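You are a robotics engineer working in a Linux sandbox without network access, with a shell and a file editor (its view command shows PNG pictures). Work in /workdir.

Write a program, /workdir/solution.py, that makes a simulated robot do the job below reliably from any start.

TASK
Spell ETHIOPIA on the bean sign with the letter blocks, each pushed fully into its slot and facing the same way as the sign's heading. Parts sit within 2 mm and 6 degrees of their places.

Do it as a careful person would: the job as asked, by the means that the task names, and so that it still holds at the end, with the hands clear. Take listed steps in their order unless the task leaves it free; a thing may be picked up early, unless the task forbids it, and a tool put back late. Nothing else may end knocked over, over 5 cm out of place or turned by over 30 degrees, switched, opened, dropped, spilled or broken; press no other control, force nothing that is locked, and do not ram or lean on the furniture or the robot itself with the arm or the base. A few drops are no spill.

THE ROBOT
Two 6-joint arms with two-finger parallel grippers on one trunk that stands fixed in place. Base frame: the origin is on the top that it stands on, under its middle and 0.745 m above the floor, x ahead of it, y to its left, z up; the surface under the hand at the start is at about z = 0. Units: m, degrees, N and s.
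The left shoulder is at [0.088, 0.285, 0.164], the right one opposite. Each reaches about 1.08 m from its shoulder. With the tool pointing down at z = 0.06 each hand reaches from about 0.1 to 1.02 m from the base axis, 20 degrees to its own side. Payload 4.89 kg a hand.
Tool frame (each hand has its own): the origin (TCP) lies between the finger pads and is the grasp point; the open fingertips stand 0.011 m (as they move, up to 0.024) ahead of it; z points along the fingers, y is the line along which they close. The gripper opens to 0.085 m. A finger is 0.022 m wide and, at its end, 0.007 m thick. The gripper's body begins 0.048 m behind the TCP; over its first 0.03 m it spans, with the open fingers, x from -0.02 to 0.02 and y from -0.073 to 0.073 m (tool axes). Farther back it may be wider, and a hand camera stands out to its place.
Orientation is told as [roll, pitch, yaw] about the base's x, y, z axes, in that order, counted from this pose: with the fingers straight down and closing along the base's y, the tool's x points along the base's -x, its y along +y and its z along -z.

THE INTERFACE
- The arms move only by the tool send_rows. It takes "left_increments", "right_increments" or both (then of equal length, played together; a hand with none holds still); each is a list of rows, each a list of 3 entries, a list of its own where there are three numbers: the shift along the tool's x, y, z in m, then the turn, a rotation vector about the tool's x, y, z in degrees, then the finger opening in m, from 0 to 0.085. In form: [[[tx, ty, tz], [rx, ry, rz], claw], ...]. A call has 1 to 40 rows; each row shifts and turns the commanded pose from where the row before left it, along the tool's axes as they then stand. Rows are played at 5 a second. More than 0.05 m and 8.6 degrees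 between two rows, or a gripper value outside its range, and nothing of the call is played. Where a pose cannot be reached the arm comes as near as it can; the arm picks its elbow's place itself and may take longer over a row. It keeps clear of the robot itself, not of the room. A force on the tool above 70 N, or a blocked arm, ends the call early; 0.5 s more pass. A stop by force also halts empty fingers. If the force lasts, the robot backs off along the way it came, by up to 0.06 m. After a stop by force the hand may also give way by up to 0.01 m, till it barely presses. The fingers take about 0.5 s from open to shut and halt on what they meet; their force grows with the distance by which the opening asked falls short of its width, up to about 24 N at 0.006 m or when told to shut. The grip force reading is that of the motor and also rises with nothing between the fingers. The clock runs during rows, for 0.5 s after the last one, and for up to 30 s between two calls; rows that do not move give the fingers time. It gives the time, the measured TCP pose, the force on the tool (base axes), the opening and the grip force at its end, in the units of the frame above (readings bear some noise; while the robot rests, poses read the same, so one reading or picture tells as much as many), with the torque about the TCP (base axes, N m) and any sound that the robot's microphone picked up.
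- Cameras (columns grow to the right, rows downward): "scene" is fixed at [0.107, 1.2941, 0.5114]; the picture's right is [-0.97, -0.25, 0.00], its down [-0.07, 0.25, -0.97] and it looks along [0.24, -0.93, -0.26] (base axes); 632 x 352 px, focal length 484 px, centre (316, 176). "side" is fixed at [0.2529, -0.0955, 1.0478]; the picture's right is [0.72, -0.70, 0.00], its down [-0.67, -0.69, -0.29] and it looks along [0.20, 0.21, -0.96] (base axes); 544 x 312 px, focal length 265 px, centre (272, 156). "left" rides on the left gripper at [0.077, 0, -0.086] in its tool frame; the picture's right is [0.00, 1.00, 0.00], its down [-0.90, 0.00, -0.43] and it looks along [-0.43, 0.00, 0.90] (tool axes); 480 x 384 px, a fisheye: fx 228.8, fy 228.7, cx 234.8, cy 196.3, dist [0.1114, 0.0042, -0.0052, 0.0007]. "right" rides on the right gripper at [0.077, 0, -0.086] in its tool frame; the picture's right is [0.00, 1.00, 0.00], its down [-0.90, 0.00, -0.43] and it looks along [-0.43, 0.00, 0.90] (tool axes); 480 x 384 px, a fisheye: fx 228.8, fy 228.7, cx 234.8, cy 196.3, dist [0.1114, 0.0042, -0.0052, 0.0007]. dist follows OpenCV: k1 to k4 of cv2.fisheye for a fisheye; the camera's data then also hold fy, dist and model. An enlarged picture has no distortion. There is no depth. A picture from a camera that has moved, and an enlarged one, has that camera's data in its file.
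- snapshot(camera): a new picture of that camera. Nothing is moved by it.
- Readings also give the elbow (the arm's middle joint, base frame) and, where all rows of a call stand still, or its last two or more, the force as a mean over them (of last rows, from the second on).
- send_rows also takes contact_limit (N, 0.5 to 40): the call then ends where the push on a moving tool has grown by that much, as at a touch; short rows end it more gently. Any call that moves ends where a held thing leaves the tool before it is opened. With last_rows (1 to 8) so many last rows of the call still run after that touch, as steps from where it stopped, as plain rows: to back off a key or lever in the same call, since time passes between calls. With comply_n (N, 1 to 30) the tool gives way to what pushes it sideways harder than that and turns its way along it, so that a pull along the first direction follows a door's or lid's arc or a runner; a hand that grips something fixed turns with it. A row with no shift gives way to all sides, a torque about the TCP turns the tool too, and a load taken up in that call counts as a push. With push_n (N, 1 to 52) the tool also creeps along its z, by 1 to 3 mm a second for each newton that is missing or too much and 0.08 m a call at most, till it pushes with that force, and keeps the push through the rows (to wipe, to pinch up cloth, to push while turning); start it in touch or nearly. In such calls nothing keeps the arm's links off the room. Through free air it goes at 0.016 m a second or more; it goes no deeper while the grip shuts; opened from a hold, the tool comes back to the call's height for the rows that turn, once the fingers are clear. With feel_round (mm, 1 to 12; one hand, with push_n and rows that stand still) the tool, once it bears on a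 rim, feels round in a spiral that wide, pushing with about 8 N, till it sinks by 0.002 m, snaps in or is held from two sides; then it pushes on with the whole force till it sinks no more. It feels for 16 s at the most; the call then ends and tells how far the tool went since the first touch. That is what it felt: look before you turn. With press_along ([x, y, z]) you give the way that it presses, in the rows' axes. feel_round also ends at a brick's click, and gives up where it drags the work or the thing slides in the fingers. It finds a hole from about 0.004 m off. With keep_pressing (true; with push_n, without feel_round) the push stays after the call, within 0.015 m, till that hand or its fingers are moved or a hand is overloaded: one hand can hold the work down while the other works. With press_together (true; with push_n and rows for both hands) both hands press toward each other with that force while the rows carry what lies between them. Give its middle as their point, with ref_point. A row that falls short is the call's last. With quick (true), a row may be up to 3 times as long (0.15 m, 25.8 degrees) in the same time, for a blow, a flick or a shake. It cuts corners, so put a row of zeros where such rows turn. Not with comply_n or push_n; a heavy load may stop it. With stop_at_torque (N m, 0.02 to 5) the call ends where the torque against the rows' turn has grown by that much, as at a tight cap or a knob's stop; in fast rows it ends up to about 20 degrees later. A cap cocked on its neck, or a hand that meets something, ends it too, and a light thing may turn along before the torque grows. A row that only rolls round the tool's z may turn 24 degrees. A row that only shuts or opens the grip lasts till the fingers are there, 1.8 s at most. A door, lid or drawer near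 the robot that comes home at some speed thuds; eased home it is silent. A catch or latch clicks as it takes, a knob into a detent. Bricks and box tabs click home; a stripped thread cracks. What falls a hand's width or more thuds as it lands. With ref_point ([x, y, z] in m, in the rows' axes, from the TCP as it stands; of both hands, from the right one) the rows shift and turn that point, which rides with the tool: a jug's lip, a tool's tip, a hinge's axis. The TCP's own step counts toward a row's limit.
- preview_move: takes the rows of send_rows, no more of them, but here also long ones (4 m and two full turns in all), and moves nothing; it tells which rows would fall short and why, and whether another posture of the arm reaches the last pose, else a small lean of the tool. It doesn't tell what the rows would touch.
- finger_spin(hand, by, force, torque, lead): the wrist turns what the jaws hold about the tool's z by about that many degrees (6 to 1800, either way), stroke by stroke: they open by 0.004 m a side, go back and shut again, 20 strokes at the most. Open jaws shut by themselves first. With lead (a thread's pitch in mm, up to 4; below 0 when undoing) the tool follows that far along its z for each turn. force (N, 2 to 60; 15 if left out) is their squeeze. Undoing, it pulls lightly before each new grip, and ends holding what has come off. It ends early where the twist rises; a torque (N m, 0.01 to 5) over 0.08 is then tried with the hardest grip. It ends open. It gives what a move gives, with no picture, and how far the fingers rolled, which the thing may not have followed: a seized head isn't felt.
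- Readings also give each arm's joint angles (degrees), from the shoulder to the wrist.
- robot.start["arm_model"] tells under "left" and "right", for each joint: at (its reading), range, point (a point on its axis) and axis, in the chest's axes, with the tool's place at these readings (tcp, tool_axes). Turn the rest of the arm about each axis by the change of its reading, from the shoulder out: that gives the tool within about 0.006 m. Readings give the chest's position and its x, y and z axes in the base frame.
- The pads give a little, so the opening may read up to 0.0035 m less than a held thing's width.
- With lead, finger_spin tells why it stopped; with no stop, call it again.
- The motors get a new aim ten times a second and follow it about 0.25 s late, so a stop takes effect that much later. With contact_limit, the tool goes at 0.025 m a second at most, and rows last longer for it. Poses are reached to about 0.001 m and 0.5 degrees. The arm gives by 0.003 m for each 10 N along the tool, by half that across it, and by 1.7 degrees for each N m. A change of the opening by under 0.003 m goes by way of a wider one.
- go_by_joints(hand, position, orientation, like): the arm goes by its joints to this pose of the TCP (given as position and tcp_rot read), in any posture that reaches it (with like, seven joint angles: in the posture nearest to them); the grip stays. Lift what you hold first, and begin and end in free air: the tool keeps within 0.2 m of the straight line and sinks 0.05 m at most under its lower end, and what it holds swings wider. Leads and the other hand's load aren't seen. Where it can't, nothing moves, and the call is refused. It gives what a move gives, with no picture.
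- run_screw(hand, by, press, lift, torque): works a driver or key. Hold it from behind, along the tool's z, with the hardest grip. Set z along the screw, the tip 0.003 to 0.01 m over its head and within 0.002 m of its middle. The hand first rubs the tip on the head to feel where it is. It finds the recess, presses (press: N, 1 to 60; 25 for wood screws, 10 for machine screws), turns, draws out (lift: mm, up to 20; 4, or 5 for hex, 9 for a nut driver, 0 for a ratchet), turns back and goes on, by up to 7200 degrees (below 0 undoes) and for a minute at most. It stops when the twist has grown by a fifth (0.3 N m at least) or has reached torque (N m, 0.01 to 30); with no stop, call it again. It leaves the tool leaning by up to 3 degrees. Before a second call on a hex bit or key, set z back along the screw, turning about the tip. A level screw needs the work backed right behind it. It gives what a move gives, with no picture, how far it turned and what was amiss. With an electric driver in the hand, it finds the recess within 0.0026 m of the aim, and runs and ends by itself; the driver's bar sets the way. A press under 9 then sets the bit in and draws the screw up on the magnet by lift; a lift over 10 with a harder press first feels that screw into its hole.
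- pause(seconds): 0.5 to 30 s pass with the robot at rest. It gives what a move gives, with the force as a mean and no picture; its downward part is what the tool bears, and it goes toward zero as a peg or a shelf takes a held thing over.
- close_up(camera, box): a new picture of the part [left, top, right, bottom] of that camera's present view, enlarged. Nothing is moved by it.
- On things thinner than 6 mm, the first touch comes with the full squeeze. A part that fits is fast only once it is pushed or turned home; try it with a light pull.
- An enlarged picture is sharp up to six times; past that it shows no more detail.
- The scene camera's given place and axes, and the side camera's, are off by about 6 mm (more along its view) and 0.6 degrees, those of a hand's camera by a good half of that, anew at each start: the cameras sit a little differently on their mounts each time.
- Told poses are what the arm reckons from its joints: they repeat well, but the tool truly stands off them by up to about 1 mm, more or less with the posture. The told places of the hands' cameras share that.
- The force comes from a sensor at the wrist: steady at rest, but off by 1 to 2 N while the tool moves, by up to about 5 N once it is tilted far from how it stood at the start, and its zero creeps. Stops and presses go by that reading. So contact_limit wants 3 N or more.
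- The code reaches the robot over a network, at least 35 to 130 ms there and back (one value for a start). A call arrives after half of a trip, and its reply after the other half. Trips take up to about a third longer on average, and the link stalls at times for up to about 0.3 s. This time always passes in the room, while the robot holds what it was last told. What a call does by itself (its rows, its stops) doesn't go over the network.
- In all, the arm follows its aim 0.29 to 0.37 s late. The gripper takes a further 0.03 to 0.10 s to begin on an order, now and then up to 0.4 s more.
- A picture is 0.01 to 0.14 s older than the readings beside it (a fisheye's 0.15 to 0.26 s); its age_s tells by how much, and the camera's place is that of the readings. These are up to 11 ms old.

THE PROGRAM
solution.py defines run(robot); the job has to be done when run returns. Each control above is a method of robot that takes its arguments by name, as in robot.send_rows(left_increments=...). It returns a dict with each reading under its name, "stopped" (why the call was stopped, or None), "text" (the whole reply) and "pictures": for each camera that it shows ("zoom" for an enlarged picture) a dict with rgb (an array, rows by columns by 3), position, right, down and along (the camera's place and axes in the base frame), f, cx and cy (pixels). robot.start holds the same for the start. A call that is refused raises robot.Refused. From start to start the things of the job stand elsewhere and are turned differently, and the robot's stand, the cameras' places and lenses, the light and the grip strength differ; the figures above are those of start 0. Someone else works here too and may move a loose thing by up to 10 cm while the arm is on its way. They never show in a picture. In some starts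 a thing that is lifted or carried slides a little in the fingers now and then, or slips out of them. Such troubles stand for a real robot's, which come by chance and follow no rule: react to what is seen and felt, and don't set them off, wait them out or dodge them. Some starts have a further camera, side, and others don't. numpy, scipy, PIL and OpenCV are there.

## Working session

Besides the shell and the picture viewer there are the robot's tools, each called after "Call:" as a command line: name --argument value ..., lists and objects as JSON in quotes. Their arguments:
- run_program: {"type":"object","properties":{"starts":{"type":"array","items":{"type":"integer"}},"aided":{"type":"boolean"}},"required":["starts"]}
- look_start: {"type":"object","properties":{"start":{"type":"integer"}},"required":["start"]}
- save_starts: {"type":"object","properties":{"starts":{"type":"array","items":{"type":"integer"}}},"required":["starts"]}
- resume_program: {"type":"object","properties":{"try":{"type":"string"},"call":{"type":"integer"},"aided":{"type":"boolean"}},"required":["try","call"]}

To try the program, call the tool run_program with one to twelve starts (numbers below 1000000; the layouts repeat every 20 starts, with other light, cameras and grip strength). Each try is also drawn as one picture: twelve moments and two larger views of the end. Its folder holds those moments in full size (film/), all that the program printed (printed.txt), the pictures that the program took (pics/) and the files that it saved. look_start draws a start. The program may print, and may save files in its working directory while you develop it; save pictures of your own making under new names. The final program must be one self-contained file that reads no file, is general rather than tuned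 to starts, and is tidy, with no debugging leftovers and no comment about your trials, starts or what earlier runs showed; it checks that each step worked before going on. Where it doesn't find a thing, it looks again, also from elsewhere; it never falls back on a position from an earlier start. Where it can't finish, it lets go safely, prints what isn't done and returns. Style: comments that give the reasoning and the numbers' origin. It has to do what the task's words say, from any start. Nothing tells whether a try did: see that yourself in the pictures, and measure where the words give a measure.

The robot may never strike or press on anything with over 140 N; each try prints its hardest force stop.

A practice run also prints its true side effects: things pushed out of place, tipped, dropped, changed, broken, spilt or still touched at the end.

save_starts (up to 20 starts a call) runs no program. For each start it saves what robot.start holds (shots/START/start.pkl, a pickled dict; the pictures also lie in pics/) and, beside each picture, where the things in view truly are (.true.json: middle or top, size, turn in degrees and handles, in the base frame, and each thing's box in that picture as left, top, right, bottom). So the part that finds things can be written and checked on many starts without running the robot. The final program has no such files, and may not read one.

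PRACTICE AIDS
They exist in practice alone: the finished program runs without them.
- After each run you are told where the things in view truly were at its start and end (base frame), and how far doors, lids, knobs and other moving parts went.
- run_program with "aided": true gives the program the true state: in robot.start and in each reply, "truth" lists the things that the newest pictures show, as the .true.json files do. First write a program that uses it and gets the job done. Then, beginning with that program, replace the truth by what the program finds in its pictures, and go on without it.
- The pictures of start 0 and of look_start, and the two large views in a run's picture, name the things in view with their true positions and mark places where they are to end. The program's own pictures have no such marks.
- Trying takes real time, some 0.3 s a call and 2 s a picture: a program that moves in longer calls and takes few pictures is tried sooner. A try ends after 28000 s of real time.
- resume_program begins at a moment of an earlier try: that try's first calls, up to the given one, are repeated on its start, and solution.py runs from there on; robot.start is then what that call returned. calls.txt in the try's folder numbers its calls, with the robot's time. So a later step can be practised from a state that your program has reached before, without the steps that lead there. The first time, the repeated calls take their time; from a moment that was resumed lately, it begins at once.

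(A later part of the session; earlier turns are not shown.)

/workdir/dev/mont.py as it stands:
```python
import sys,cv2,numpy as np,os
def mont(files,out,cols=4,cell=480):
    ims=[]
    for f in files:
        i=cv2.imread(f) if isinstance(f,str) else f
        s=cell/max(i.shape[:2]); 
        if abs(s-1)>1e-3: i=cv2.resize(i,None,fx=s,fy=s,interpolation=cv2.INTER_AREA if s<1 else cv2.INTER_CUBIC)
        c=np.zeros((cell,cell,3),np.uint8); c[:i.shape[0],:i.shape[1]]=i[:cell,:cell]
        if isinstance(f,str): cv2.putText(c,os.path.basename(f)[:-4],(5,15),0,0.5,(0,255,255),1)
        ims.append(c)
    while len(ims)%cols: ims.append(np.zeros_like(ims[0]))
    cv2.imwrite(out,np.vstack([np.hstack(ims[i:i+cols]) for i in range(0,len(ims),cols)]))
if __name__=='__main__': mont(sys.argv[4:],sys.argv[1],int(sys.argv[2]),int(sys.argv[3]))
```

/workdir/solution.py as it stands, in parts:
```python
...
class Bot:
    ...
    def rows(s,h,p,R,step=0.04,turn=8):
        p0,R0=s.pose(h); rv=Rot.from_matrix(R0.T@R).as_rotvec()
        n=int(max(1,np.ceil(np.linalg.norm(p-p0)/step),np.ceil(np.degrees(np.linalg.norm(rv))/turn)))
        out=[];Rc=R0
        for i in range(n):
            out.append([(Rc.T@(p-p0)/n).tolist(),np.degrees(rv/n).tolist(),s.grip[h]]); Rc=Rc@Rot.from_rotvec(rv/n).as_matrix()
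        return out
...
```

View /tmp/a.png

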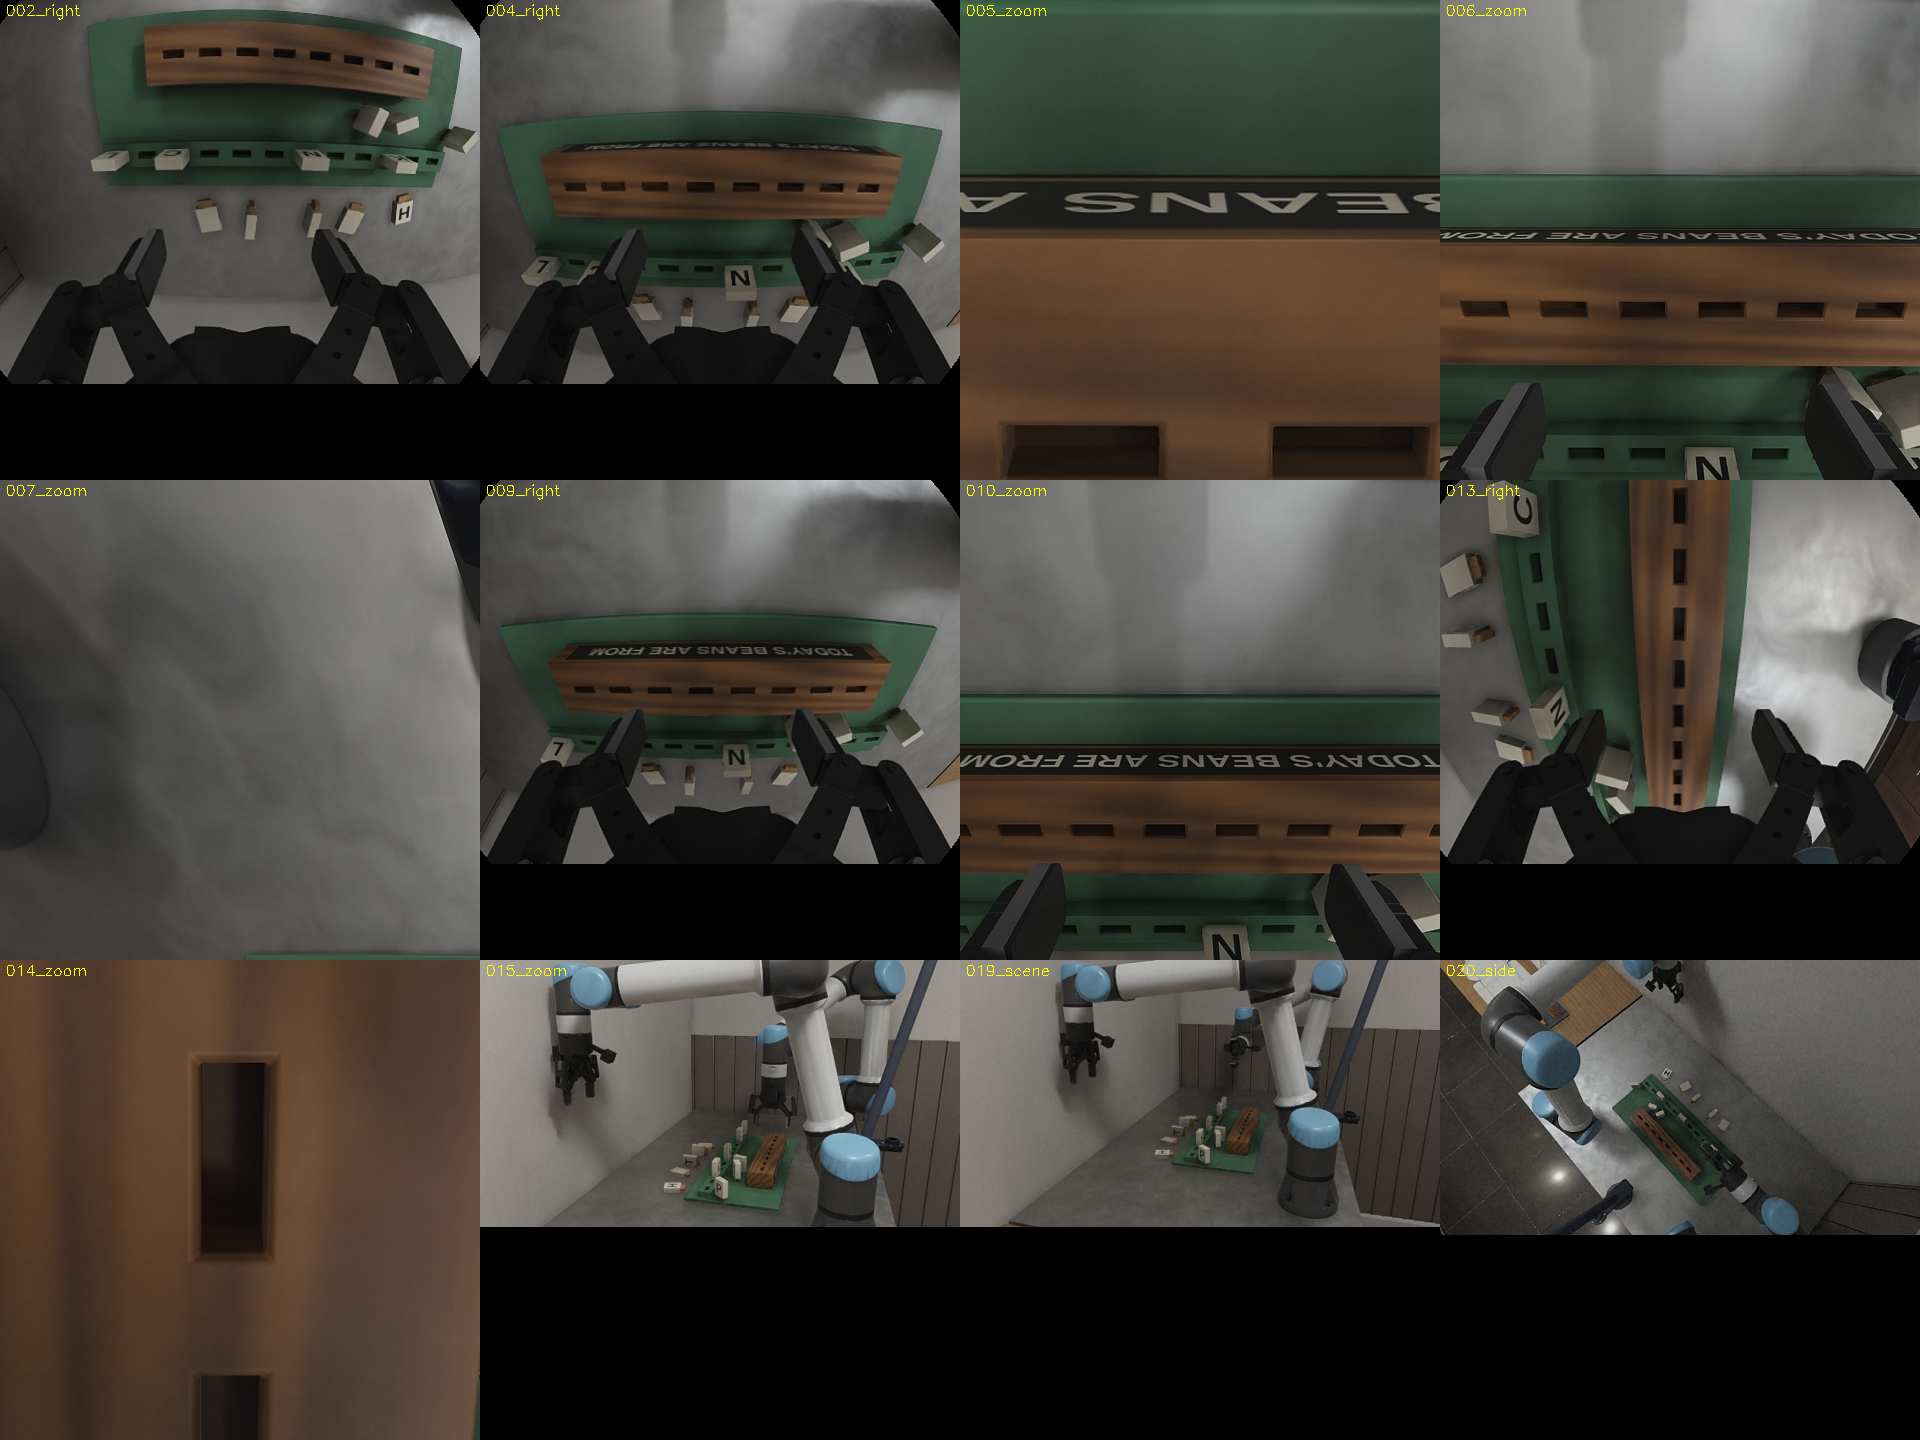

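```bash
cd /workdir; cat > dev/kin0.py <<'E'
import numpy as np, pickle, cv2, json
from scipy.spatial.transform import Rotation as Rot
DOWN=np.diag([-1.,1.,-1.])
def R_of(rpy): return Rot.from_euler('xyz',rpy,degrees=True).as_matrix()@DOWN
Z=np.array([0,0,1.])
def fk(hand,q):
    a=np.radians(q); r=np.array([np.cos(a[0]),np.sin(a[0]),0]); l=np.array([-r[1],r[0],0])
    d=lambda t: np.sin(t)*r+np.cos(t)*Z
    base=np.array([0.06,-0.42,0.164]); sh=base+0.138*l; up=sh+0.425*d(a[1]); el=up-0.131*l
    w1=el+0.392*d(a[1]+a[2]); w2=w1+0.127*l; ph=a[1]+a[2]-a[3]; e=d(ph+np.pi/2); w3=w2+0.1*e
    z=np.cos(a[4])*l+np.sin(a[4])*d(ph+np.pi); x=-e*np.cos(a[5])-np.cross(z,e)*np.sin(a[5])
    tcp=w3+0.242*z
    M=np.array([1,1 if hand=='right' else -1,1])
    x=x*M; z=z*M
    return tcp*M,np.c_[x,np.cross(z,x),z],np.array([base,sh,up,el,w1,w2,w3])*M
def proj(p,P):
    P=np.atleast_2d(P)-p['position']; x=P@p['right']; y=P@p['down']; z=P@p['along']
    if p.get('model')=='fisheye':
        r=np.hypot(x,y)+1e-12; t=np.arctan2(r,z); k=p['dist']; td=t*(1+k[0]*t**2+k[1]*t**4+k[2]*t**6+k[3]*t**8)
        return np.c_[p['cx']+p['f']*td*x/r,p['cy']+p['fy']*td*y/r]
    return np.c_[p['cx']+p['f']*x/z,p['cy']+p['f']*y/z]
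def truth(s):
    th={}
    for c in ['scene','side','left','right']:
        for t in json.load(open(f'/workdir/shots/{s}/pics/000_{c}.true.json'))['things']: th[(t['name'],tuple(t['centre']))]=t
    return list(th.values())
def board(s):
    n=[t for t in truth(s) if t['name']=='letter n block'][0]['centre']; return np.array([n[0]-0.07,n[1]-0.023,0])
if __name__=='__main__':
    tiles=[]
    for s in range(20):
        d=pickle.load(open(f'shots/{s}/start.pkl','rb'))
        for h in ['left','right']:
            q=np.delete(d['arm_model'][h]['at'],2); p,R,_=fk(h,q)
            print(s,h,np.round((p-d[h+'_position'])*1000,1),np.round(np.degrees(Rot.from_matrix(R.T@R_of(d[h+'_tcp_rot'])).magnitude()),2),d['arm_model'][h]['point'][0],d['pictures'][h]['f'],d['pictures'][h]['dist'],end=' | ')
        print()
        p=d['pictures']['scene']; im=p['rgb'][...,::-1].copy(); b=board(s)
        def line(A,B,c):
            u=proj(p,np.linspace(A,B,20)); cv2.polylines(im,[np.round(u).astype(np.int32)],False,c,1)
        line(b+[0.4,-0.75,0],b+[0.4,0.5,0],(0,255,255)); line(b+[0.4,-0.75,0],b+[-0.4,-0.75,0],(0,255,255))
        line([0,0,0],[0,0,0.6],(0,0,255)); line([0,0,0.1],[0.1,0,0.1],(0,0,255))
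        tiles.append(im)
    cv2.imwrite('/tmp/a.png',np.vstack([np.hstack([tiles[i] for i in r]) for r in [[0,1,3],[8,12,17],[9,14,19]]]))
E
python3 dev/kin0.py
```

```text
0 left [ 0.1 -0.2 -0.2] 0.04 [0.06, 0.42, 0.0] 228.8 [ 0.1114  0.0042 -0.0052  0.0007] | 0 right [ 0.   0.2 -0.2] 0.01 [0.06, -0.42, 0.0] 228.8 [ 0.1114  0.0042 -0.0052  0.0007] | 
1 left [ 0.   0.1 -0.1] 0.05 [0.06, 0.42, 0.0] 228.8 [ 0.1114  0.0042 -0.0052  0.0007] | 1 right [ 0.2 -0.1  0.1] 0.04 [0.06, -0.42, 0.0] 228.8 [ 0.1114  0.0042 -0.0052  0.0007] | 
2 left [-0.   0.1 -0. ] 0.06 [0.06, 0.42, 0.0] 228.8 [ 0.1114  0.0042 -0.0052  0.0007] | 2 right [-0.  -0.3  0.1] 0.05 [0.06, -0.42, 0.0] 228.8 [ 0.1114  0.0042 -0.0052  0.0007] | 
3 left [-0.   0.1 -0. ] 0.03 [0.06, 0.42, 0.0] 228.8 [ 0.1114  0.0042 -0.0052  0.0007] | 3 right [-0.1  0.1 -0.1] 0.03 [0.06, -0.42, 0.0] 228.8 [ 0.1114  0.0042 -0.0052  0.0007] | 
4 left [-0.1 -0.1  0.1] 0.02 [0.06, 0.42, 0.0] 228.8 [ 0.1114  0.0042 -0.0052  0.0007] | 4 right [-0.1 -0.1  0.1] 0.01 [0.06, -0.42, 0.0] 228.8 [ 0.1114  0.0042 -0.0052  0.0007] | 
5 left [ 0.  -0.1 -0. ] 0.06 [0.06, 0.42, 0.0] 228.8 [ 0.1114  0.0042 -0.0052  0.0007] | 5 right [-0.  0. -0.] 0.05 [0.06, -0.42, 0.0] 228.8 [ 0.1114  0.0042 -0.0052  0.0007] | 
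6 left [-0.  -0.3  0. ] 0.06 [0.06, 0.42, 0.0] 228.8 [ 0.1114  0.0042 -0.0052  0.0007] | 6 right [-0.1 -0.1 -0. ] 0.05 [0.06, -0.42, 0.0] 228.8 [ 0.1114  0.0042 -0.0052  0.0007] | 
7 left [-0.1  0.  -0.1] 0.03 [0.06, 0.42, 0.0] 228.8 [ 0.1114  0.0042 -0.0052  0.0007] | 7 right [ 0.1 -0.2  0.1] 0.02 [0.06, -0.42, 0.0] 228.8 [ 0.1114  0.0042 -0.0052  0.0007] | 
8 left [ 0.1  0.1 -0. ] 0.04 [0.06, 0.42, 0.0] 228.8 [ 0.1114  0.0042 -0.0052  0.0007] | 8 right [ 0.3 -0.1  0.2] 0.05 [0.06, -0.42, 0.0] 228.8 [ 0.1114  0.0042 -0.0052  0.0007] | 
9 left [-0.2 -0.1 -0. ] 0.01 [0.06, 0.42, 0.0] 228.8 [ 0.1114  0.0042 -0.0052  0.0007] | 9 right [0.  0.2 0.1] 0.04 [0.06, -0.42, 0.0] 228.8 [ 0.1114  0.0042 -0.0052  0.0007] | 
10 left [ 0.  -0.   0.1] 0.02 [0.06, 0.42, 0.0] 228.8 [ 0.1114  0.0042 -0.0052  0.0007] | 10 right [ 0.1 -0.   0.2] 0.01 [0.06, -0.42, 0.0] 228.8 [ 0.1114  0.0042 -0.0052  0.0007] | 
11 left [-0.  -0.2 -0. ] 0.05 [0.06, 0.42, 0.0] 228.8 [ 0.1114  0.0042 -0.0052  0.0007] | 11 right [-0.1  0.1  0.1] 0.04 [0.06, -0.42, 0.0] 228.8 [ 0.1114  0.0042 -0.0052  0.0007] | 
12 left [-0.1 -0.  -0.1] 0.01 [0.06, 0.42, 0.0] 228.8 [ 0.1114  0.0042 -0.0052  0.0007] | 12 right [-0.   0.1  0. ] 0.02 [0.06, -0.42, 0.0] 228.8 [ 0.1114  0.0042 -0.0052  0.0007] | 
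13 left [0.1 0.  0. ] 0.04 [0.06, 0.42, 0.0] 228.8 [ 0.1114  0.0042 -0.0052  0.0007] | 13 right [ 0. -0. -0.] 0.05 [0.06, -0.42, 0.0] 228.8 [ 0.1114  0.0042 -0.0052  0.0007] | 
14 left [ 0.2 -0.1  0.1] 0.07 [0.06, 0.42, 0.0] 228.8 [ 0.1114  0.0042 -0.0052  0.0007] | 14 right [-0.1 -0.  -0.1] 0.08 [0.06, -0.42, 0.0] 228.8 [ 0.1114  0.0042 -0.0052  0.0007] | 
15 left [ 0.  -0.2  0.1] 0.08 [0.06, 0.42, 0.0] 228.8 [ 0.1114  0.0042 -0.0052  0.0007] | 15 right [-0.   0.1  0. ] 0.01 [0.06, -0.42, 0.0] 228.8 [ 0.1114  0.0042 -0.0052  0.0007] | 
16 left [-0. -0. -0.] 0.02 [0.06, 0.42, 0.0] 228.8 [ 0.1114  0.0042 -0.0052  0.0007] | 16 right [-0.1  0.1 -0. ] 0.08 [0.06, -0.42, 0.0] 228.8 [ 0.1114  0.0042 -0.0052  0.0007] | 
17 left [ 0.1 -0.2 -0.1] 0.04 [0.06, 0.42, 0.0] 228.8 [ 0.1114  0.0042 -0.0052  0.0007] | 17 right [-0.2 -0.1 -0.1] 0.05 [0.06, -0.42, 0.0] 228.8 [ 0.1114  0.0042 -0.0052  0.0007] | 
18 left [-0.   0.  -0.1] 0.04 [0.06, 0.42, 0.0] 228.8 [ 0.1114  0.0042 -0.0052  0.0007] | 18 right [ 0.  -0.1 -0. ] 0.05 [0.06, -0.42, 0.0] 228.8 [ 0.1114  0.0042 -0.0052  0.0007] | 
19 left [-0.1 -0.1  0.1] 0.07 [0.06, 0.42, 0.0] 228.8 [ 0.1114  0.0042 -0.0052  0.0007] | 19 right [ 0.2 -0.1  0.1] 0.05 [0.06, -0.42, 0.0] 228.8 [ 0.1114  0.0042 -0.0052  0.0007] | 
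```

View /tmp/a.png

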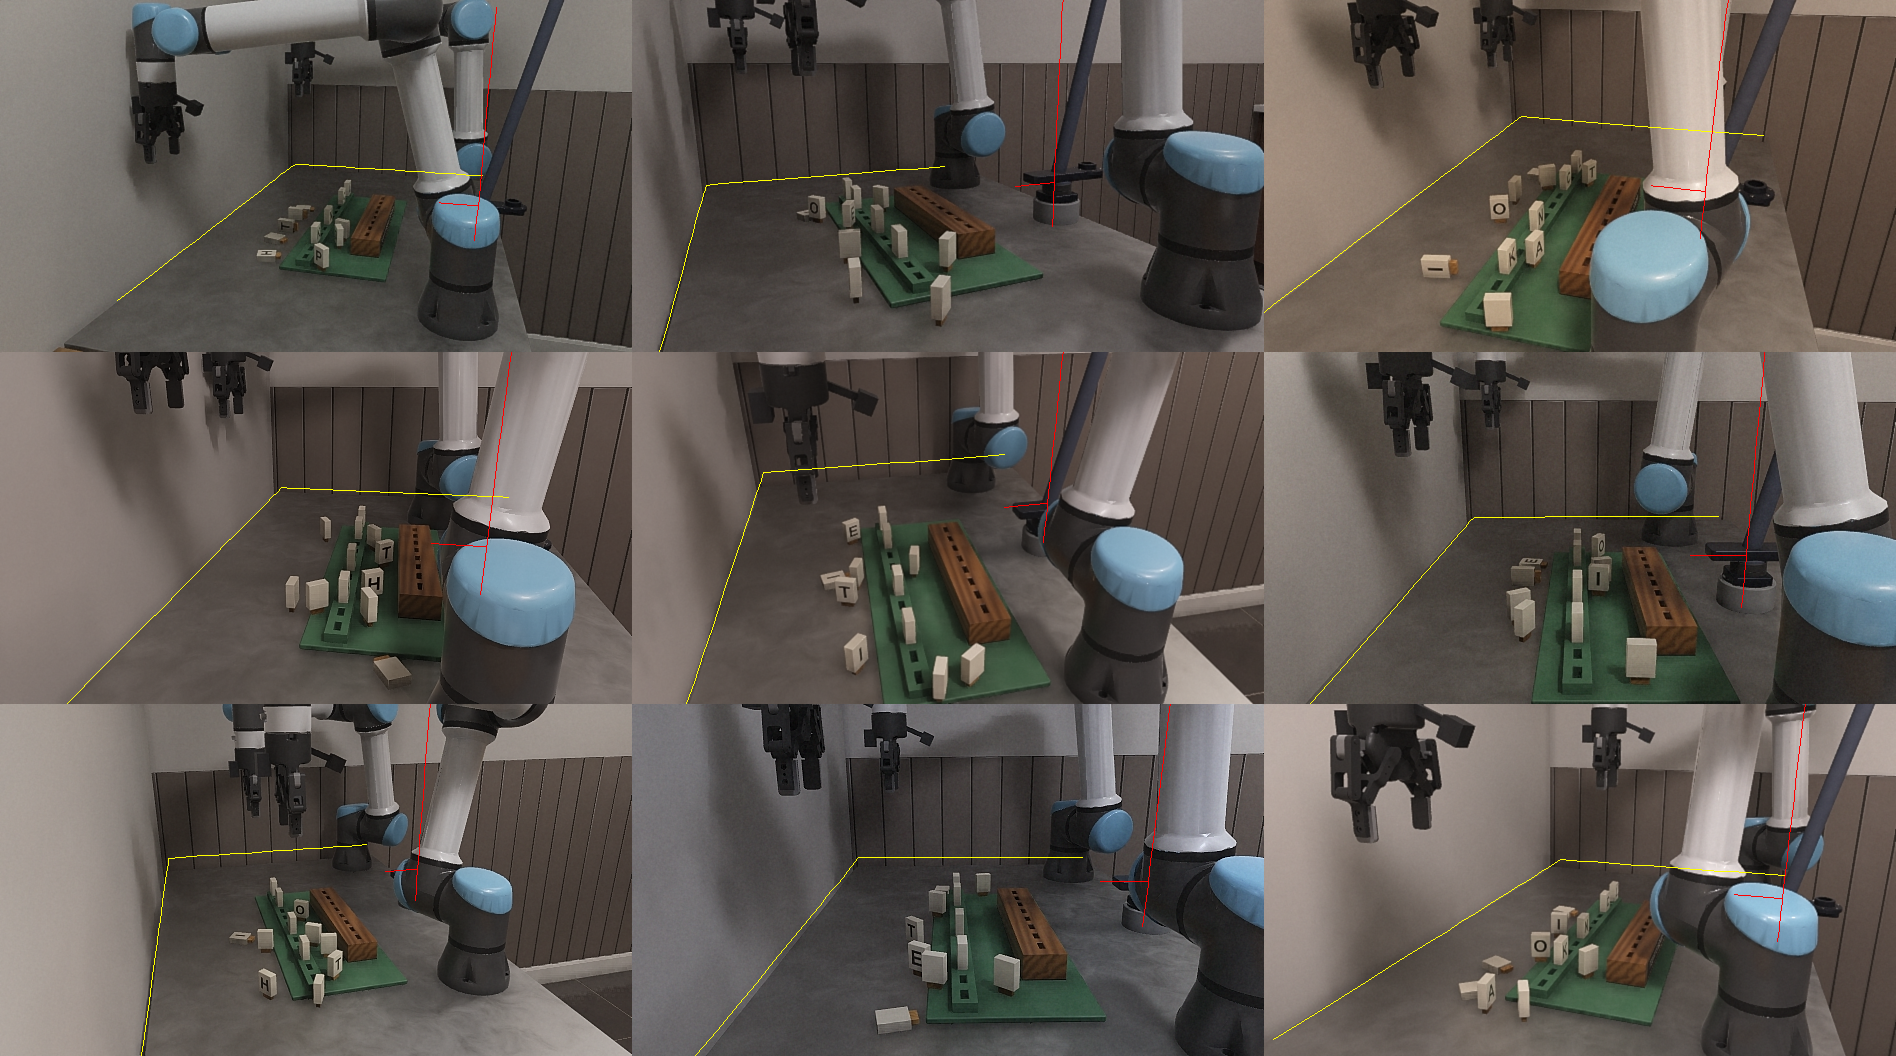

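```bash
cd /workdir; cat > dev/base.py <<'E'
import time, pickle
import numpy as np, cv2
from scipy.spatial.transform import Rotation as Rot
DOWN=np.diag([-1.,1.,-1.]); Z=np.array([0,0,1.])
def R_of(rpy): return Rot.from_euler('xyz',rpy,degrees=True).as_matrix()@DOWN
def down(y): return R_of([0,0,y])
def fk(hand,q):
    a=np.radians(q); r=np.array([np.cos(a[0]),np.sin(a[0]),0]); l=np.array([-r[1],r[0],0])
    d=lambda t: np.sin(t)*r+np.cos(t)*Z
    base=np.array([0.06,-0.42,0.164]); sh=base+0.138*l; up=sh+0.425*d(a[1]); el=up-0.131*l
    w1=el+0.392*d(a[1]+a[2]); w2=w1+0.127*l; ph=a[1]+a[2]-a[3]; e=d(ph+np.pi/2); w3=w2+0.1*e
    z=np.cos(a[4])*l+np.sin(a[4])*d(ph+np.pi); x=-e*np.cos(a[5])-np.cross(z,e)*np.sin(a[5])
    tcp=w3+0.242*z
    M=np.array([1,1 if hand=='right' else -1,1])
    x=x*M; z=z*M
    return tcp*M,np.c_[x,np.cross(z,x),z],np.array([base,sh,up,el,w1,w2,w3])*M
def ik(hand,p,R):
    M=np.array([1,1 if hand=='right' else -1,1]); x=R[:,0]*M; z=R[:,2]*M
    w=np.array(p)*M-0.242*z-[0.06,-0.42,0.164]
    j1=np.arctan2(w[1],w[0])-np.arcsin(0.134/np.hypot(*w[:2])); r=np.array([np.cos(j1),np.sin(j1),0]); l=np.array([-r[1],r[0],0])
    j6=np.arccos(z@l); ph=np.arctan2(-z@r,-z[2]); e=np.cos(ph)*r-np.sin(ph)*Z; w=w-0.1*e
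    a,b=0.425,0.392; u,h=w@r,w[2]; j4=np.arccos((u*u+h*h-a*a-b*b)/(2*a*b)); j2=np.arctan2(u,h)-np.arctan2(b*np.sin(j4),a+b*np.cos(j4))
    return np.degrees([j1,j2,j4,j2+j4-ph,j6,np.arctan2(-x@np.cross(z,e),-x@e)])
def frame(z,x):
    z=np.array(z,float); z/=np.linalg.norm(z); x=np.array(x,float); x-=z*(x@z); x/=np.linalg.norm(x); return np.c_[x,np.cross(z,x),z]
class Bot:
    def __init__(s,robot):
        s.r=robot; s.last=robot.start; s.grip={h:s.last[h+'_gripper_width'] if s.last[h+'_gripper_width']<0.085 else 0.085 for h in ['left','right']}; s.log=[]
        s.cmd={h:s.pose(h) for h in ['left','right']}
    def pose(s,h): return np.array(s.last[h+'_position']),R_of(s.last[h+'_tcp_rot'])
    def play(s,h,poses,still=0,**k):
        p0,R0=s.cmd[h]; rows=[]
        for p,R in poses:
            rows.append([(R0.T@(p-p0)).tolist(),Rot.from_matrix(R0.T@R).as_rotvec(degrees=True).tolist(),s.grip[h]]); p0,R0=p,R
        rows+=[[[0,0,0],[0,0,0],s.grip[h]]]*still
        for i in range(0,len(rows),40):
            s.last=s.r.send_rows(**{h+'_increments':rows[i:i+40]},**k)
            if s.last['stopped']: break
        s.cmd[h]=(p0,R0); pp,RR=s.pose(h)
        print(h,np.round(p0,4),'err',np.round((pp-p0)*1000,1),np.round(np.degrees(Rot.from_matrix(RR.T@R0).magnitude()),2),'t',s.last['t'],s.last['stopped'],'F',s.last[h+'_ft_force'],'T',s.last[h+'_wrist_torque'],'w',s.last[h+'_gripper_width'],s.last[h+'_grasp_force'],{k:v for k,v in s.last.items() if not k.startswith(('left_','right_','chest','truth','pictures','text','t','stopped'))})
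        if s.last['stopped']: s.cmd[h]=s.pose(h)
    def joint(s,h,p,R,still=0):
        q0=ik(h,*s.cmd[h]); q1=ik(h,p,R); n=1
        while True:
            P=[fk(h,q)[:2] for q in np.linspace(q0,q1,n+1)]
            if all(np.linalg.norm(a[0]-b[0])<0.048 and Rot.from_matrix(a[1].T@b[1]).magnitude()<np.radians(8.4) for a,b in zip(P,P[1:])): break
            n+=1
        s.play(h,P[1:],still)
    def line(s,h,p,step=0.02,still=0,**k):
        p0,R=s.cmd[h]; n=int(max(1,np.ceil(np.linalg.norm(p-p0)/step)))
        s.play(h,[(x,R) for x in np.linspace(p0,p,n+1)[1:]],still,**k)
    def fingers(s,h,w,n=1): s.grip[h]=w; s.play(h,[],n)
    def snap(s,c):
        r=s.r.snapshot(camera=c); s.log.append((c,r['pictures'][c],s.last)); return r['pictures'][c]
    def zoom(s,c,box):
        r=s.r.close_up(camera=c,box=[int(b) for b in box]); p=r['pictures']['zoom']; s.log.append((c+'z',p,s.last)); return p
    def truth(s,name):
        print([(t['centre'],t['yaw'],t['tilt']) for t in s.last['truth'] if name in t['name']])
E
cat dev/base.py > solution.py; cat >> solution.py <<'E'
def run(robot):
    b=Bot(robot); A=np.array
    b.joint('left',*fk('left',[10,-25,80,55,90,0])[:2])
    # calibration views of the sign
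    for p,y in [([0.30,0.025,0.15],0),([0.275,-0.03,0.15],90),([0.275,0.08,0.15],-90),([0.25,0.025,0.2],180)]:
        b.joint('right',A(p),down(y),still=2); b.snap('right'); b.zoom('right',[140,40,330,230])
    b.play('right',[],2); b.play('right',[],2)
    # I block: yaw 161, face normal at 71
    b.grip['right']=0.036
    b.joint('right',A([0.348,0.128,0.15]),down(-19),still=2); b.snap('right'); b.zoom('right',[175,130,295,250])
    b.line('right',A([0.348,0.128,0.076]),still=1); b.snap('right')
    b.fingers('right',0.0); b.play('right',[],2); b.snap('right')
    b.line('right',A([0.348,0.128,0.16]),still=2); b.truth('letter i'); b.snap('right'); b.zoom('right',[175,150,295,270])
    b.joint('right',A([0.275,0.025+0.022,0.16]),down(90),still=2); b.truth('letter i')
    b.line('right',A([0.275,0.025+0.022,0.130]),still=2); b.snap('right'); b.zoom('right',[175,150,295,270])
    for i in range(12):
        b.line('right',b.cmd['right'][0]-[0,0,0.002],still=2); b.truth('letter i')
        if abs(b.last['right_ft_force'][2])>15: break
    b.zoom('right',[175,150,295,270])
    b.fingers('right',0.036); b.line('right',b.cmd['right'][0]+[0,0,0.06],still=1); b.snap('right'); b.truth('letter i')
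    # flat block at (0.515,-0.098), tenon toward 191 deg
    b.grip['right']=0.06
    u=A([np.cos(np.radians(11)),np.sin(np.radians(11)),0]); c=A([0.515,-0.098,0.008]); g=c-0.005*u
    b.joint('right',g+[0,0,0.13],down(11),still=2); b.snap('right'); b.zoom('right',[175,130,295,250])
    b.line('right',A([g[0],g[1],0.026]),still=1); b.fingers('right',0.0); b.snap('right')
    b.line('right',A([g[0],g[1],0.16]),still=2); b.snap('right'); b.zoom('right',[165,150,305,290]); b.truth('letter i')
    H=A([0.40,0.0,0.22]); s=np.sqrt(.5)
    RA=frame([0,s,-s],[0,-s,-s]); print('qA',ik('right',H,RA))
    b.joint('right',H,RA,still=2); b.truth('letter i')
    up=-RA[:,0]; mid=H+0.018*RA[:,2]; top=mid+0.034*up
    RB=frame(-up,[-1,0,0]); print('qB',ik('left',top+0.008*up,RB))
    b.grip['left']=0.04
    b.joint('left',top+0.08*up,RB,still=2); b.snap('left'); b.zoom('left',[175,130,295,250]); b.snap('scene'); b.snap('right')
    b.line('left',top+0.008*up,still=2); b.snap('left'); b.snap('right'); b.snap('scene')
    b.fingers('left',0.0); b.play('left',[],2); b.play('right',[],2); b.truth('letter i')
    b.fingers('right',0.06); b.line('right',H-0.07*RA[:,2],still=2); b.truth('letter i'); b.snap('right'); b.zoom('right',[165,120,305,260]); b.zoom('left',[175,150,295,270])
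    pickle.dump(b.log,open('log.pkl','wb'))
E
```

```text
(no output)
```

Call:
run_program --starts '[0]' --aided true

```text
start 0: the program ran to its end; ended at 86 s after 73 calls; force stops 0; side effects: letter i2 is still touched; picture: runs/004_start0/film.png
truly, at the start (base frame, m): letter e block middle [0.517, -0.028, 0.018], turned 50.0 degrees; letter t block middle [0.514, 0.076, 0.018], turned -25.0 degrees; letter h block middle [0.504, 0.26, 0.008], turned -75.0 degrees; letter i block middle [0.348, 0.128, 0.041], turned 161.0 degrees; letter o block middle [0.347, 0.174, 0.041], turned 112.0 degrees; letter p block middle [0.359, 0.307, 0.041], turned 140.0 degrees; letter i block middle [0.515, -0.098, 0.008], turned 101.0 degrees; letter a block middle [0.522, 0.154, 0.008], turned 77.0 degrees; letter c block middle [0.405, -0.136, 0.045], turned -90.0 degrees; letter l block middle [0.405, -0.228, 0.045], turned -90.0 degrees; letter n block middle [0.405, 0.048, 0.045], turned -90.0 degrees; letter k block middle [0.405, 0.186, 0.045], turned -90.0 degrees
truly, at the end (base frame, m): letter e block middle [0.517, -0.028, 0.018], turned 50.0 degrees; letter t block middle [0.514, 0.076, 0.018], turned -25.0 degrees; letter h block middle [0.504, 0.26, 0.008], turned -75.0 degrees; letter i block middle [0.338, 0.099, 0.02], turned 162.0 degrees; letter o block middle [0.332, 0.174, 0.039], turned 95.0 degrees; letter p block middle [0.359, 0.307, 0.041], turned 140.0 degrees; letter i block middle [0.4, 0.016, 0.21], turned -180.0 degrees; letter a block middle [0.522, 0.154, 0.008], turned 77.0 degrees; letter n block middle [0.405, 0.048, 0.045], turned -90.0 degrees; green parts board middle [0.335, 0.025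, 0.014], turned -90.0 degrees; letter c block middle [0.405, -0.136, 0.045], turned -90.0 degrees; letter k block middle [0.405, 0.186, 0.045], turned -90.0 degrees; bean sign middle [0.275, 0.025, 0.035], turned -90.0 degrees; letter l block middle [0.405, -0.228, 0.045], turned -90.0 degrees
  0.026 ] err [-0.1  0.2 -0.2] 0.41 t 66.6 None F [0.2, 0.1, 0.0] T [-0.02, 0.04, 0.01] w 0.06 0.1 {"right joints allow a turn about the tool's z of": [160.0, -180.0]}
right [ 0.5101 -0.099   0.026 ] err [-0.1  0.2  0. ] 0.41 t 68.3 None F [0.1, 0.3, 0.3] T [-0.04, 0.04, 0.0] w 0.0361 24.0 {"right joints allow a turn about the tool's z of": [160.0, -180.0]}
right [ 0.5101 -0.099   0.16  ] err [-0.3  0.1 -0.5] 0.41 t 70.8 None F [0.0, 0.1, -0.4] T [0.0, 0.01, -0.02] w 0.0361 23.7 {"right joints allow a turn about the tool's z of": [160.0, -180.0]}
[([0.338, 0.099, 0.02], 162.0, 90), ([0.515, -0.098, 0.142], 101.0, 90)]
qA [ 17.66089238  -2.16774555 127.48340936 142.19255583  47.6405202
 -65.75940288]
right [0.4  0.   0.22] err [-0.4 -0.  -0.1] 0.08 t 74.4 None F [-1.2, 0.8, 0.1] T [-0.07, -0.12, -0.09] w 0.0361 23.5 {"right joints allow a turn about the tool's z of": [240.0, -110.0]}
[([0.338, 0.099, 0.02], 162.0, 90), ([0.4, 0.016, 0.211], 180.0, 45)]
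qB [ 11.58018872  -8.53419206 128.51479681 131.33125547  46.15471449
  16.16089001]
left [0.4    0.0933 0.2879] err [ 0.7 -0.1 -0.3] 0.14 t 77.3 None F [-1.5, -0.2, 1.1] T [0.13, -0.17, 0.18] w 0.0403 0.1 {"left joints allow a turn about the tool's z of": [180.0, -170.0]}
left [0.4    0.0424 0.237 ] err [-0.2 -0.2  0.3] 0.22 t 79.5 None F [-1.7, 0.2, 1.0] T [0.1, -0.19, 0.18] w 0.0403 0.1 {"left joints allow a turn about the tool's z of": [190.0, -150.0]}
left [0.4    0.0424 0.237 ] err [-0.2 -0.2  0.5] 0.14 t 80.7 None F [-1.1, -0.2, 2.2] T [0.18, -0.12, 0.09] w 0.016 23.5 {"left joints allow a turn about the tool's z of": [190.0, -150.0]}
left [0.4    0.0424 0.237 ] err [-0.2 -0.2  0.5] 0.17 t 81.8 None F [-1.7, 0.3, 1.6] T [0.09, -0.22, 0.14] w 0.016 22.9 {"left joints allow a turn about the tool's z of": [190.0, -150.0]}
right [0.4  0.   0.22] err [-0.4  0.1 -0.3] 0.1 t 82.8 None F [-0.4, 0.2, -0.7] T [0.07, -0.01, 0.0] w 0.0361 23.9 {"right joints allow a turn about the tool's z of": [240.0, -110.0]}
[([0.338, 0.099, 0.02], 162.0, 90), ([0.4, 0.016, 0.21], 180.0, 45)]
right [0.4  0.   0.22] err [-0.4 -0.  -0.3] 0.1 t 84.1 None F [-1.0, 0.8, 0.3] T [-0.07, -0.11, -0.06] w 0.06 0.0 {"right joints allow a turn about the tool's z of": [240.0, -110.0]}
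right [ 0.4    -0.0495  0.2695] err [-0.4 -0.2 -1.1] 0.1 t 86.0 None F [-0.7, 1.0, 0.2] T [-0.1, -0.08, -0.02] w 0.06 0.1 {"right joints allow a turn about the tool's z of": [250.0, -100.0]}
[([0.338, 0.099, 0.02], 162.0, 90), ([0.4, 0.016, 0.21], -180.0, 45)]
```

```bash
cd /workdir; d=$(ls -d runs/* | tail -1); cut -c1-330 $d/printed.txt; cd $d/pics; python3 /workdir/dev/mont.py /tmp/a.png 5 400 $(ls *.png | grep -v ^000 | tail -n +9)
```

```text
left [0.2746 0.2461 0.532 ] err [ 0.  -0.8  0.3] 0.14 t 3.1 None F [-0.4, 0.0, 0.3] T [0.02, -0.05, -0.01] w 0.0851 0.0 {"left joints allow a turn about the tool's z of": [170.0, -170.0]}
right [0.3   0.025 0.15 ] err [ 0.1 -0.4 -0.1] 0.0 t 6.0 None F [-0.1, -0.2, 0.3] T [0.03, -0.01, -0.01] w 0.0851 0.1 {"right joints allow a turn about the tool's z of": [120.0, -220.0]}
right [ 0.275 -0.03   0.15 ] err [ 0.4 -0.2  0. ] 0.25 t 9.4 None F [-0.1, -0.1, 0.0] T [0.02, 0.02, 0.0] w 0.0851 0.1 {"right joints allow a turn about the tool's z of": [220.0, -120.0]}
right [0.275 0.08  0.15 ] err [-0.   0.3 -0.8] 0.37 t 15.0 None F [-0.3, -0.3, -0.1] T [0.05, -0.05, 0.01] w 0.0851 0.1 {"right joints allow a turn about the tool's z of": [30.0, -310.0]}
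right [0.25  0.025 0.2  ] err [-0.1 -0.3  0. ] 0.1 t 22.8 None F [-0.1, -0.1, 0.1] T [0.03, 0.02, 0.0] w 0.0851 0.1 {"right joints allow a turn about the tool's z of": [300.0, -40.0]}
right [0.25  0.025 0.2  ] err [-0.1 -0.2 -0.1] 0.1 t 24.0 None F [0.0, -0.1, -0.2] T [0.03, 0.02, -0.01] w 0.0851 0.1 {"right joints allow a turn about the tool's z of": [300.0, -40.0]}
right [0.25  0.025 0.2  ] err [-0.1 -0.3 -0.1] 0.1 t 25.1 None F [0.1, -0.4, 0.2] T [0.07, 0.03, -0.01] w 0.0851 0.0 {"right joints allow a turn about the tool's z of": [300.0, -40.0]}
right [0.348 0.128 0.15 ] err [-0.5 -0.1 -0.2] 0.17 t 31.0 None F [-0.2, 0.0, -0.1] T [-0.01, -0.03, 0.0] w 0.0365 0.1 {"right joints allow a turn about the tool's z of": [100.0, -240.0]}
right [0.348 0.128 0.076] err [-0.4 -0.7  0.6] 0.25 t 33.4 None F [0.2, -1.2, 3.7] T [0.0, 0.07, 0.0] w 0.0403 0.1 {"right joints allow a turn about the tool's z of": [100.0, -240.0]}
right [0.348 0.128 0.076] err [ 0.2 -1.1  2.8] 0.25 t 34.9 None F [-0.4, -3.6, 8.1] T [0.11, -0.02, 0.0] w 0.0353 12.6 {"right joints allow a turn about the tool's z of": [100.0, -240.0]}
right [0.348 0.128 0.076] err [ 0.4 -0.6  3.7] 0.33 t 36.6 None F [-0.9, -4.9, 10.7] T [0.07, -0.05, -0.01] w 0.0327 12.1 {"right joints allow a turn about the tool's z of": [100.0, -240.0]}
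right [0.348 0.128 0.16 ] err [  0.1   0.  -43. ] 0.14 t 38.1 stopped in row 5 (right hand): the held thing left the tool; the commanded pose is now the measured one F [0.3, -0.4, 0.0] T [0.07, 0.05, 0.01] w 0.0 17.4 {"right joints allow a turn about the tool's z of": [100.0, -240.0]}
[([0.338, 0.099, 0.02], 162.0, 90), ([0.515, -0.098, 0.008], 101.0, 90)]
right [0.275 0.047 0.16 ] err [-0.6  0.1  0. ] 0.25 t 41.9 None F [-0.5, -0.1, -0.5] T [0.03, -0.04, -0.02] w 0.0 17.4 {"right joints allow a turn about the tool's z of": [210.0, -130.0]}
[([0.338, 0.099, 0.02], 162.0, 90), ([0.515, -0.098, 0.008], 101.0, 90)]
right [0.275 0.047 0.13 ] err [-0.4 -0.5 -0.1] 0.25 t 43.3 None F [-0.2, -0.2, -0.1] T [0.02, -0.01, 0.01] w 0.0 17.1 {"right joints allow a turn about the tool's z of": [210.0, -130.0]}
right [0.275 0.047 0.128] err [-0.2 -0.4 -0.3] 0.25 t 44.7 None F [-0.4, -0.1, 0.0] T [0.01, -0.05, 0.01] w 0.0 17.4 {"right joints allow a turn about the tool's z of": [210.0, -130.0]}
[([0.338, 0.099, 0.02], 162.0, 90), ([0.515, -0.098, 0.008], 101.0, 90)]
right [0.275 0.047 0.126] err [-0.3 -0.5 -0.3] 0.25 t 46.0 None F [-0.1, 0.3, -0.2] T [-0.04, -0.02, 0.01] w 0.0 17.7 {"right joints allow a turn about the tool's z of": [210.0, -130.0]}
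[([0.338, 0.099, 0.02], 162.0, 90), ([0.515, -0.098, 0.008], 101.0, 90)]
right [0.275 0.047 0.124] err [-0.2 -0.2 -0.3] 0.25 t 47.3 None F [-0.4, -0.2, -0.7] T [0.02, -0.05, 0.0] w 0.0 16.8 {"right joints allow a turn about the tool's z of": [210.0, -130.0]}
[([0.338, 0.099, 0.02], 162.0, 90), ([0.515, -0.098, 0.008], 101.0, 90)]
right [0.275 0.047 0.122] err [-0.3 -0.6 -0.2] 0.25 t 48.5 None F [-0.1, -0.1, -0.6] T [0.02, 0.0, 0.01] w 0.0 17.8 {"right joints allow a turn about the tool's z of": [210.0, -130.0]}
[([0.338, 0.099, 0.02], 162.0, 90), ([0.515, -0.098, 0.008], 101.0, 90)]
right [0.275 0.047 0.12 ] err [-0.2 -0.5 -0.3] 0.25 t 49.8 None F [0.1, -0.1, -0.1] T [0.03, 0.03, 0.01] w 0.0 17.2 {"right joints allow a turn about the tool's z of": [210.0, -130.0]}
[([0.338, 0.099, 0.02], 162.0, 90), ([0.515, -0.098, 0.008], 101.0, 90)]
right [0.275 0.047 0.118] err [-0.5 -0.3 -0.3] 0.25 t 51.1 None F [-0.4, 0.0, 0.1] T [-0.01, -0.04, 0.01] w 0.0 17.2 {"right joints allow a turn about the tool's z of": [210.0, -130.0]}
[([0.338, 0.099, 0.02], 162.0, 90), ([0.515, -0.098, 0.008], 101.0, 90)]
right [0.275 0.047 0.116] err [-0.1 -0.6 -0.3] 0.25 t 52.4 None F [-0.2, 0.1, -0.1] T [-0.03, -0.02, 0.01] w 0.0 17.0 {"right joints allow a turn about the tool's z of": [210.0, -130.0]}
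[([0.338, 0.099, 0.02], 162.0, 90), ([0.515, -0.098, 0.008], 101.0, 90)]
right [0.275 0.047 0.114] err [-0.3 -0.6 -0.2] 0.25 t 53.6 None F [0.3, 0.2, 0.0] T [-0.04, 0.06, 0.01] w 0.0 17.6 {"right joints allow a turn about the tool's z of": [210.0, -130.0]}
[([0.338, 0.099, 0.02], 162.0, 90), ([0.515, -0.098, 0.008], 101.0, 90)]
right [0.275 0.047 0.112] err [-0.2 -0.4 -0.3] 0.25 t 54.9 None F [-0.1, 0.1, 0.4] T [-0.01, 0.0, 0.01] w 0.0 17.2 {"right joints allow a turn about the tool's z of": [210.0, -130.0]}
[([0.338, 0.099, 0.02], 162.0, 90), ([0.515, -0.098, 0.008], 101.0, 90)]
right [0.275 0.047 0.11 ] err [-0.2 -0.6 -0.3] 0.25 t 56.1 None F [-0.4, 0.1, 0.1] T [-0.02, -0.03, 0.01] w 0.0 17.0 {"right joints allow a turn about the tool's z of": [210.0, -130.0]}
[([0.338, 0.099, 0.02], 162.0, 90), ([0.515, -0.098, 0.008], 101.0, 90)]
right [0.275 0.047 0.108] err [-0.5 -0.5 -0.3] 0.25 t 57.4 None F [-0.3, -0.4, 0.2] T [0.07, -0.04, 0.0] w 0.0 17.7 {"right joints allow a turn about the tool's z of": [210.0, -130.0]}
[([0.338, 0.099, 0.02], 162.0, 90), ([0.515, -0.098, 0.008], 101.0, 90)]
right [0.275 0.047 0.106] err [-0.4 -0.4 -0.3] 0.25 t 58.7 None F [-0.1, 0.2, 0.1] T [-0.04, -0.01, 0.01] w 0.0 16.8 {"right joints allow a turn about the tool's z of": [210.0, -130.0]}
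[([0.338, 0.099, 0.02], 162.0, 90), ([0.515, -0.098, 0.008], 101.0, 90)]
right [0.275 0.047 0.106] err [-0.4 -0.4 -0.3] 0.33 t 59.8 None F [0.2, -0.2, -0.2] T [0.01, 0.04, 0.01] w 0.0361 0.1 {"right joints allow a turn about the tool's z of": [210.0, -130.0]}
right [0.275 0.047 0.166] err [-0.7 -0.8 -0.4] 0.33 t 61.3 None F [-0.4, -0.1, -0.4] T [0.02, -0.04, -0.02] w 0.0361 0.1 {"right joints allow a turn about the tool's z of": [210.0, -130.0]}
[([0.338, 0.099, 0.02], 162.0, 90), ([0.515, -0.098, 0.008], 101.0, 90)]
right [ 0.5101 -0.099   0.138 ] err [-0.4 -0.1 -0. ] 0.35 t 64.4 None F [-0.6, 0.5, -0.7] T [-0.08, -0.06, 0.0] w 0.06 0.0 {"right joints allow a turn about the tool's z of": [160.0, -180.0]}
right [ 0.5101 -0.099   0.026 ] err [-0.1  0.2 -0.2] 0.41 t 66.6 None F [0.2, 0.1, 0.0] T [-0.02, 0.04, 0.01] w 0.06 0.1 {"right joints allow a turn about the tool's z of": [160.0, -180.0]}
right [ 0.5101 -0.099   0.026 ] err [-0.1  0.2  0. ] 0.41 t 68.3 None F [0.1, 0.3, 0.3] T [-0.04, 0.04, 0.0] w 0.0361 24.0 {"right joints allow a turn about the tool's z of": [160.0, -180.0]}
right [ 0.5101 -0.099   0.16  ] err [-0.3  0.1 -0.5] 0.41 t 70.8 None F [0.0, 0.1, -0.4] T [0.0, 0.01, -0.02] w 0.0361 23.7 {"right joints allow a turn about the tool's z of": [160.0, -180.0]}
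[([0.338, 0.099, 0.02], 162.0, 90), ([0.515, -0.098, 0.142], 101.0, 90)]
qA [ 17.66089238  -2.16774555 127.48340936 142.19255583  47.6405202
 -65.75940288]
right [0.4  0.   0.22] err [-0.4 -0.  -0.1] 0.08 t 74.4 None F [-1.2, 0.8, 0.1] T [-0.07, -0.12, -0.09] w 0.0361 23.5 {"right joints allow a turn about the tool's z of": [240.0, -110.0]}
[([0.338, 0.099, 0.02], 162.0, 90), ([0.4, 0.016, 0.211], 180.0, 45)]
qB [ 11.58018872  -8.53419206 128.51479681 131.33125547  46.15471449
  16.16089001]
left [0.4    0.0933 0.2879] err [ 0.7 -0.1 -0.3] 0.14 t 77.3 None F [-1.5, -0.2, 1.1] T [0.13, -0.17, 0.18] w 0.0403 0.1 {"left joints allow a turn about the tool's z of": [180.0, -170.0]}
left [0.4    0.0424 0.237 ] err [-0.2 -0.2  0.3] 0.22 t 79.5 None F [-1.7, 0.2, 1.0] T [0.1, -0.19, 0.18] w 0.0403 0.1 {"left joints allow a turn about the tool's z of": [190.0, -150.0]}
left [0.4    0.0424 0.237 ] err [-0.2 -0.2  0.5] 0.14 t 80.7 None F [-1.1, -0.2, 2.2] T [0.18, -0.12, 0.09] w 0.016 23.5 {"left joints allow a turn about the tool's z of": [190.0, -150.0]}
left [0.4    0.0424 0.237 ] err [-0.2 -0.2  0.5] 0.17 t 81.8 None F [-1.7, 0.3, 1.6] T [0.09, -0.22, 0.14] w 0.016 22.9 {"left joints allow a turn about the tool's z of": [190.0, -150.0]}
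right [0.4  0.   0.22] err [-0.4  0.1 -0.3] 0.1 t 82.8 None F [-0.4, 0.2, -0.7] T [0.07, -0.01, 0.0] w 0.0361 23.9 {"right joints allow a turn about the tool's z of": [240.0, -110.0]}
[([0.338, 0.099, 0.02], 162.0, 90), ([0.4, 0.016, 0.21], 180.0, 45)]
right [0.4  0.   0.22] err [-0.4 -0.  -0.3] 0.1 t 84.1 None F [-1.0, 0.8, 0.3] T [-0.07, -0.11, -0.06] w 0.06 0.0 {"right joints allow a turn about the tool's z of": [240.0, -110.0]}
right [ 0.4    -0.0495  0.2695] err [-0.4 -0.2 -1.1] 0.1 t 86.0 None F [-0.7, 1.0, 0.2] T [-0.1, -0.08, -0.02] w 0.06 0.1 {"right joints allow a turn about the tool's z of": [250.0, -100.0]}
[([0.338, 0.099, 0.02], 162.0, 90), ([0.4, 0.016, 0.21], -180.0, 45)]
```

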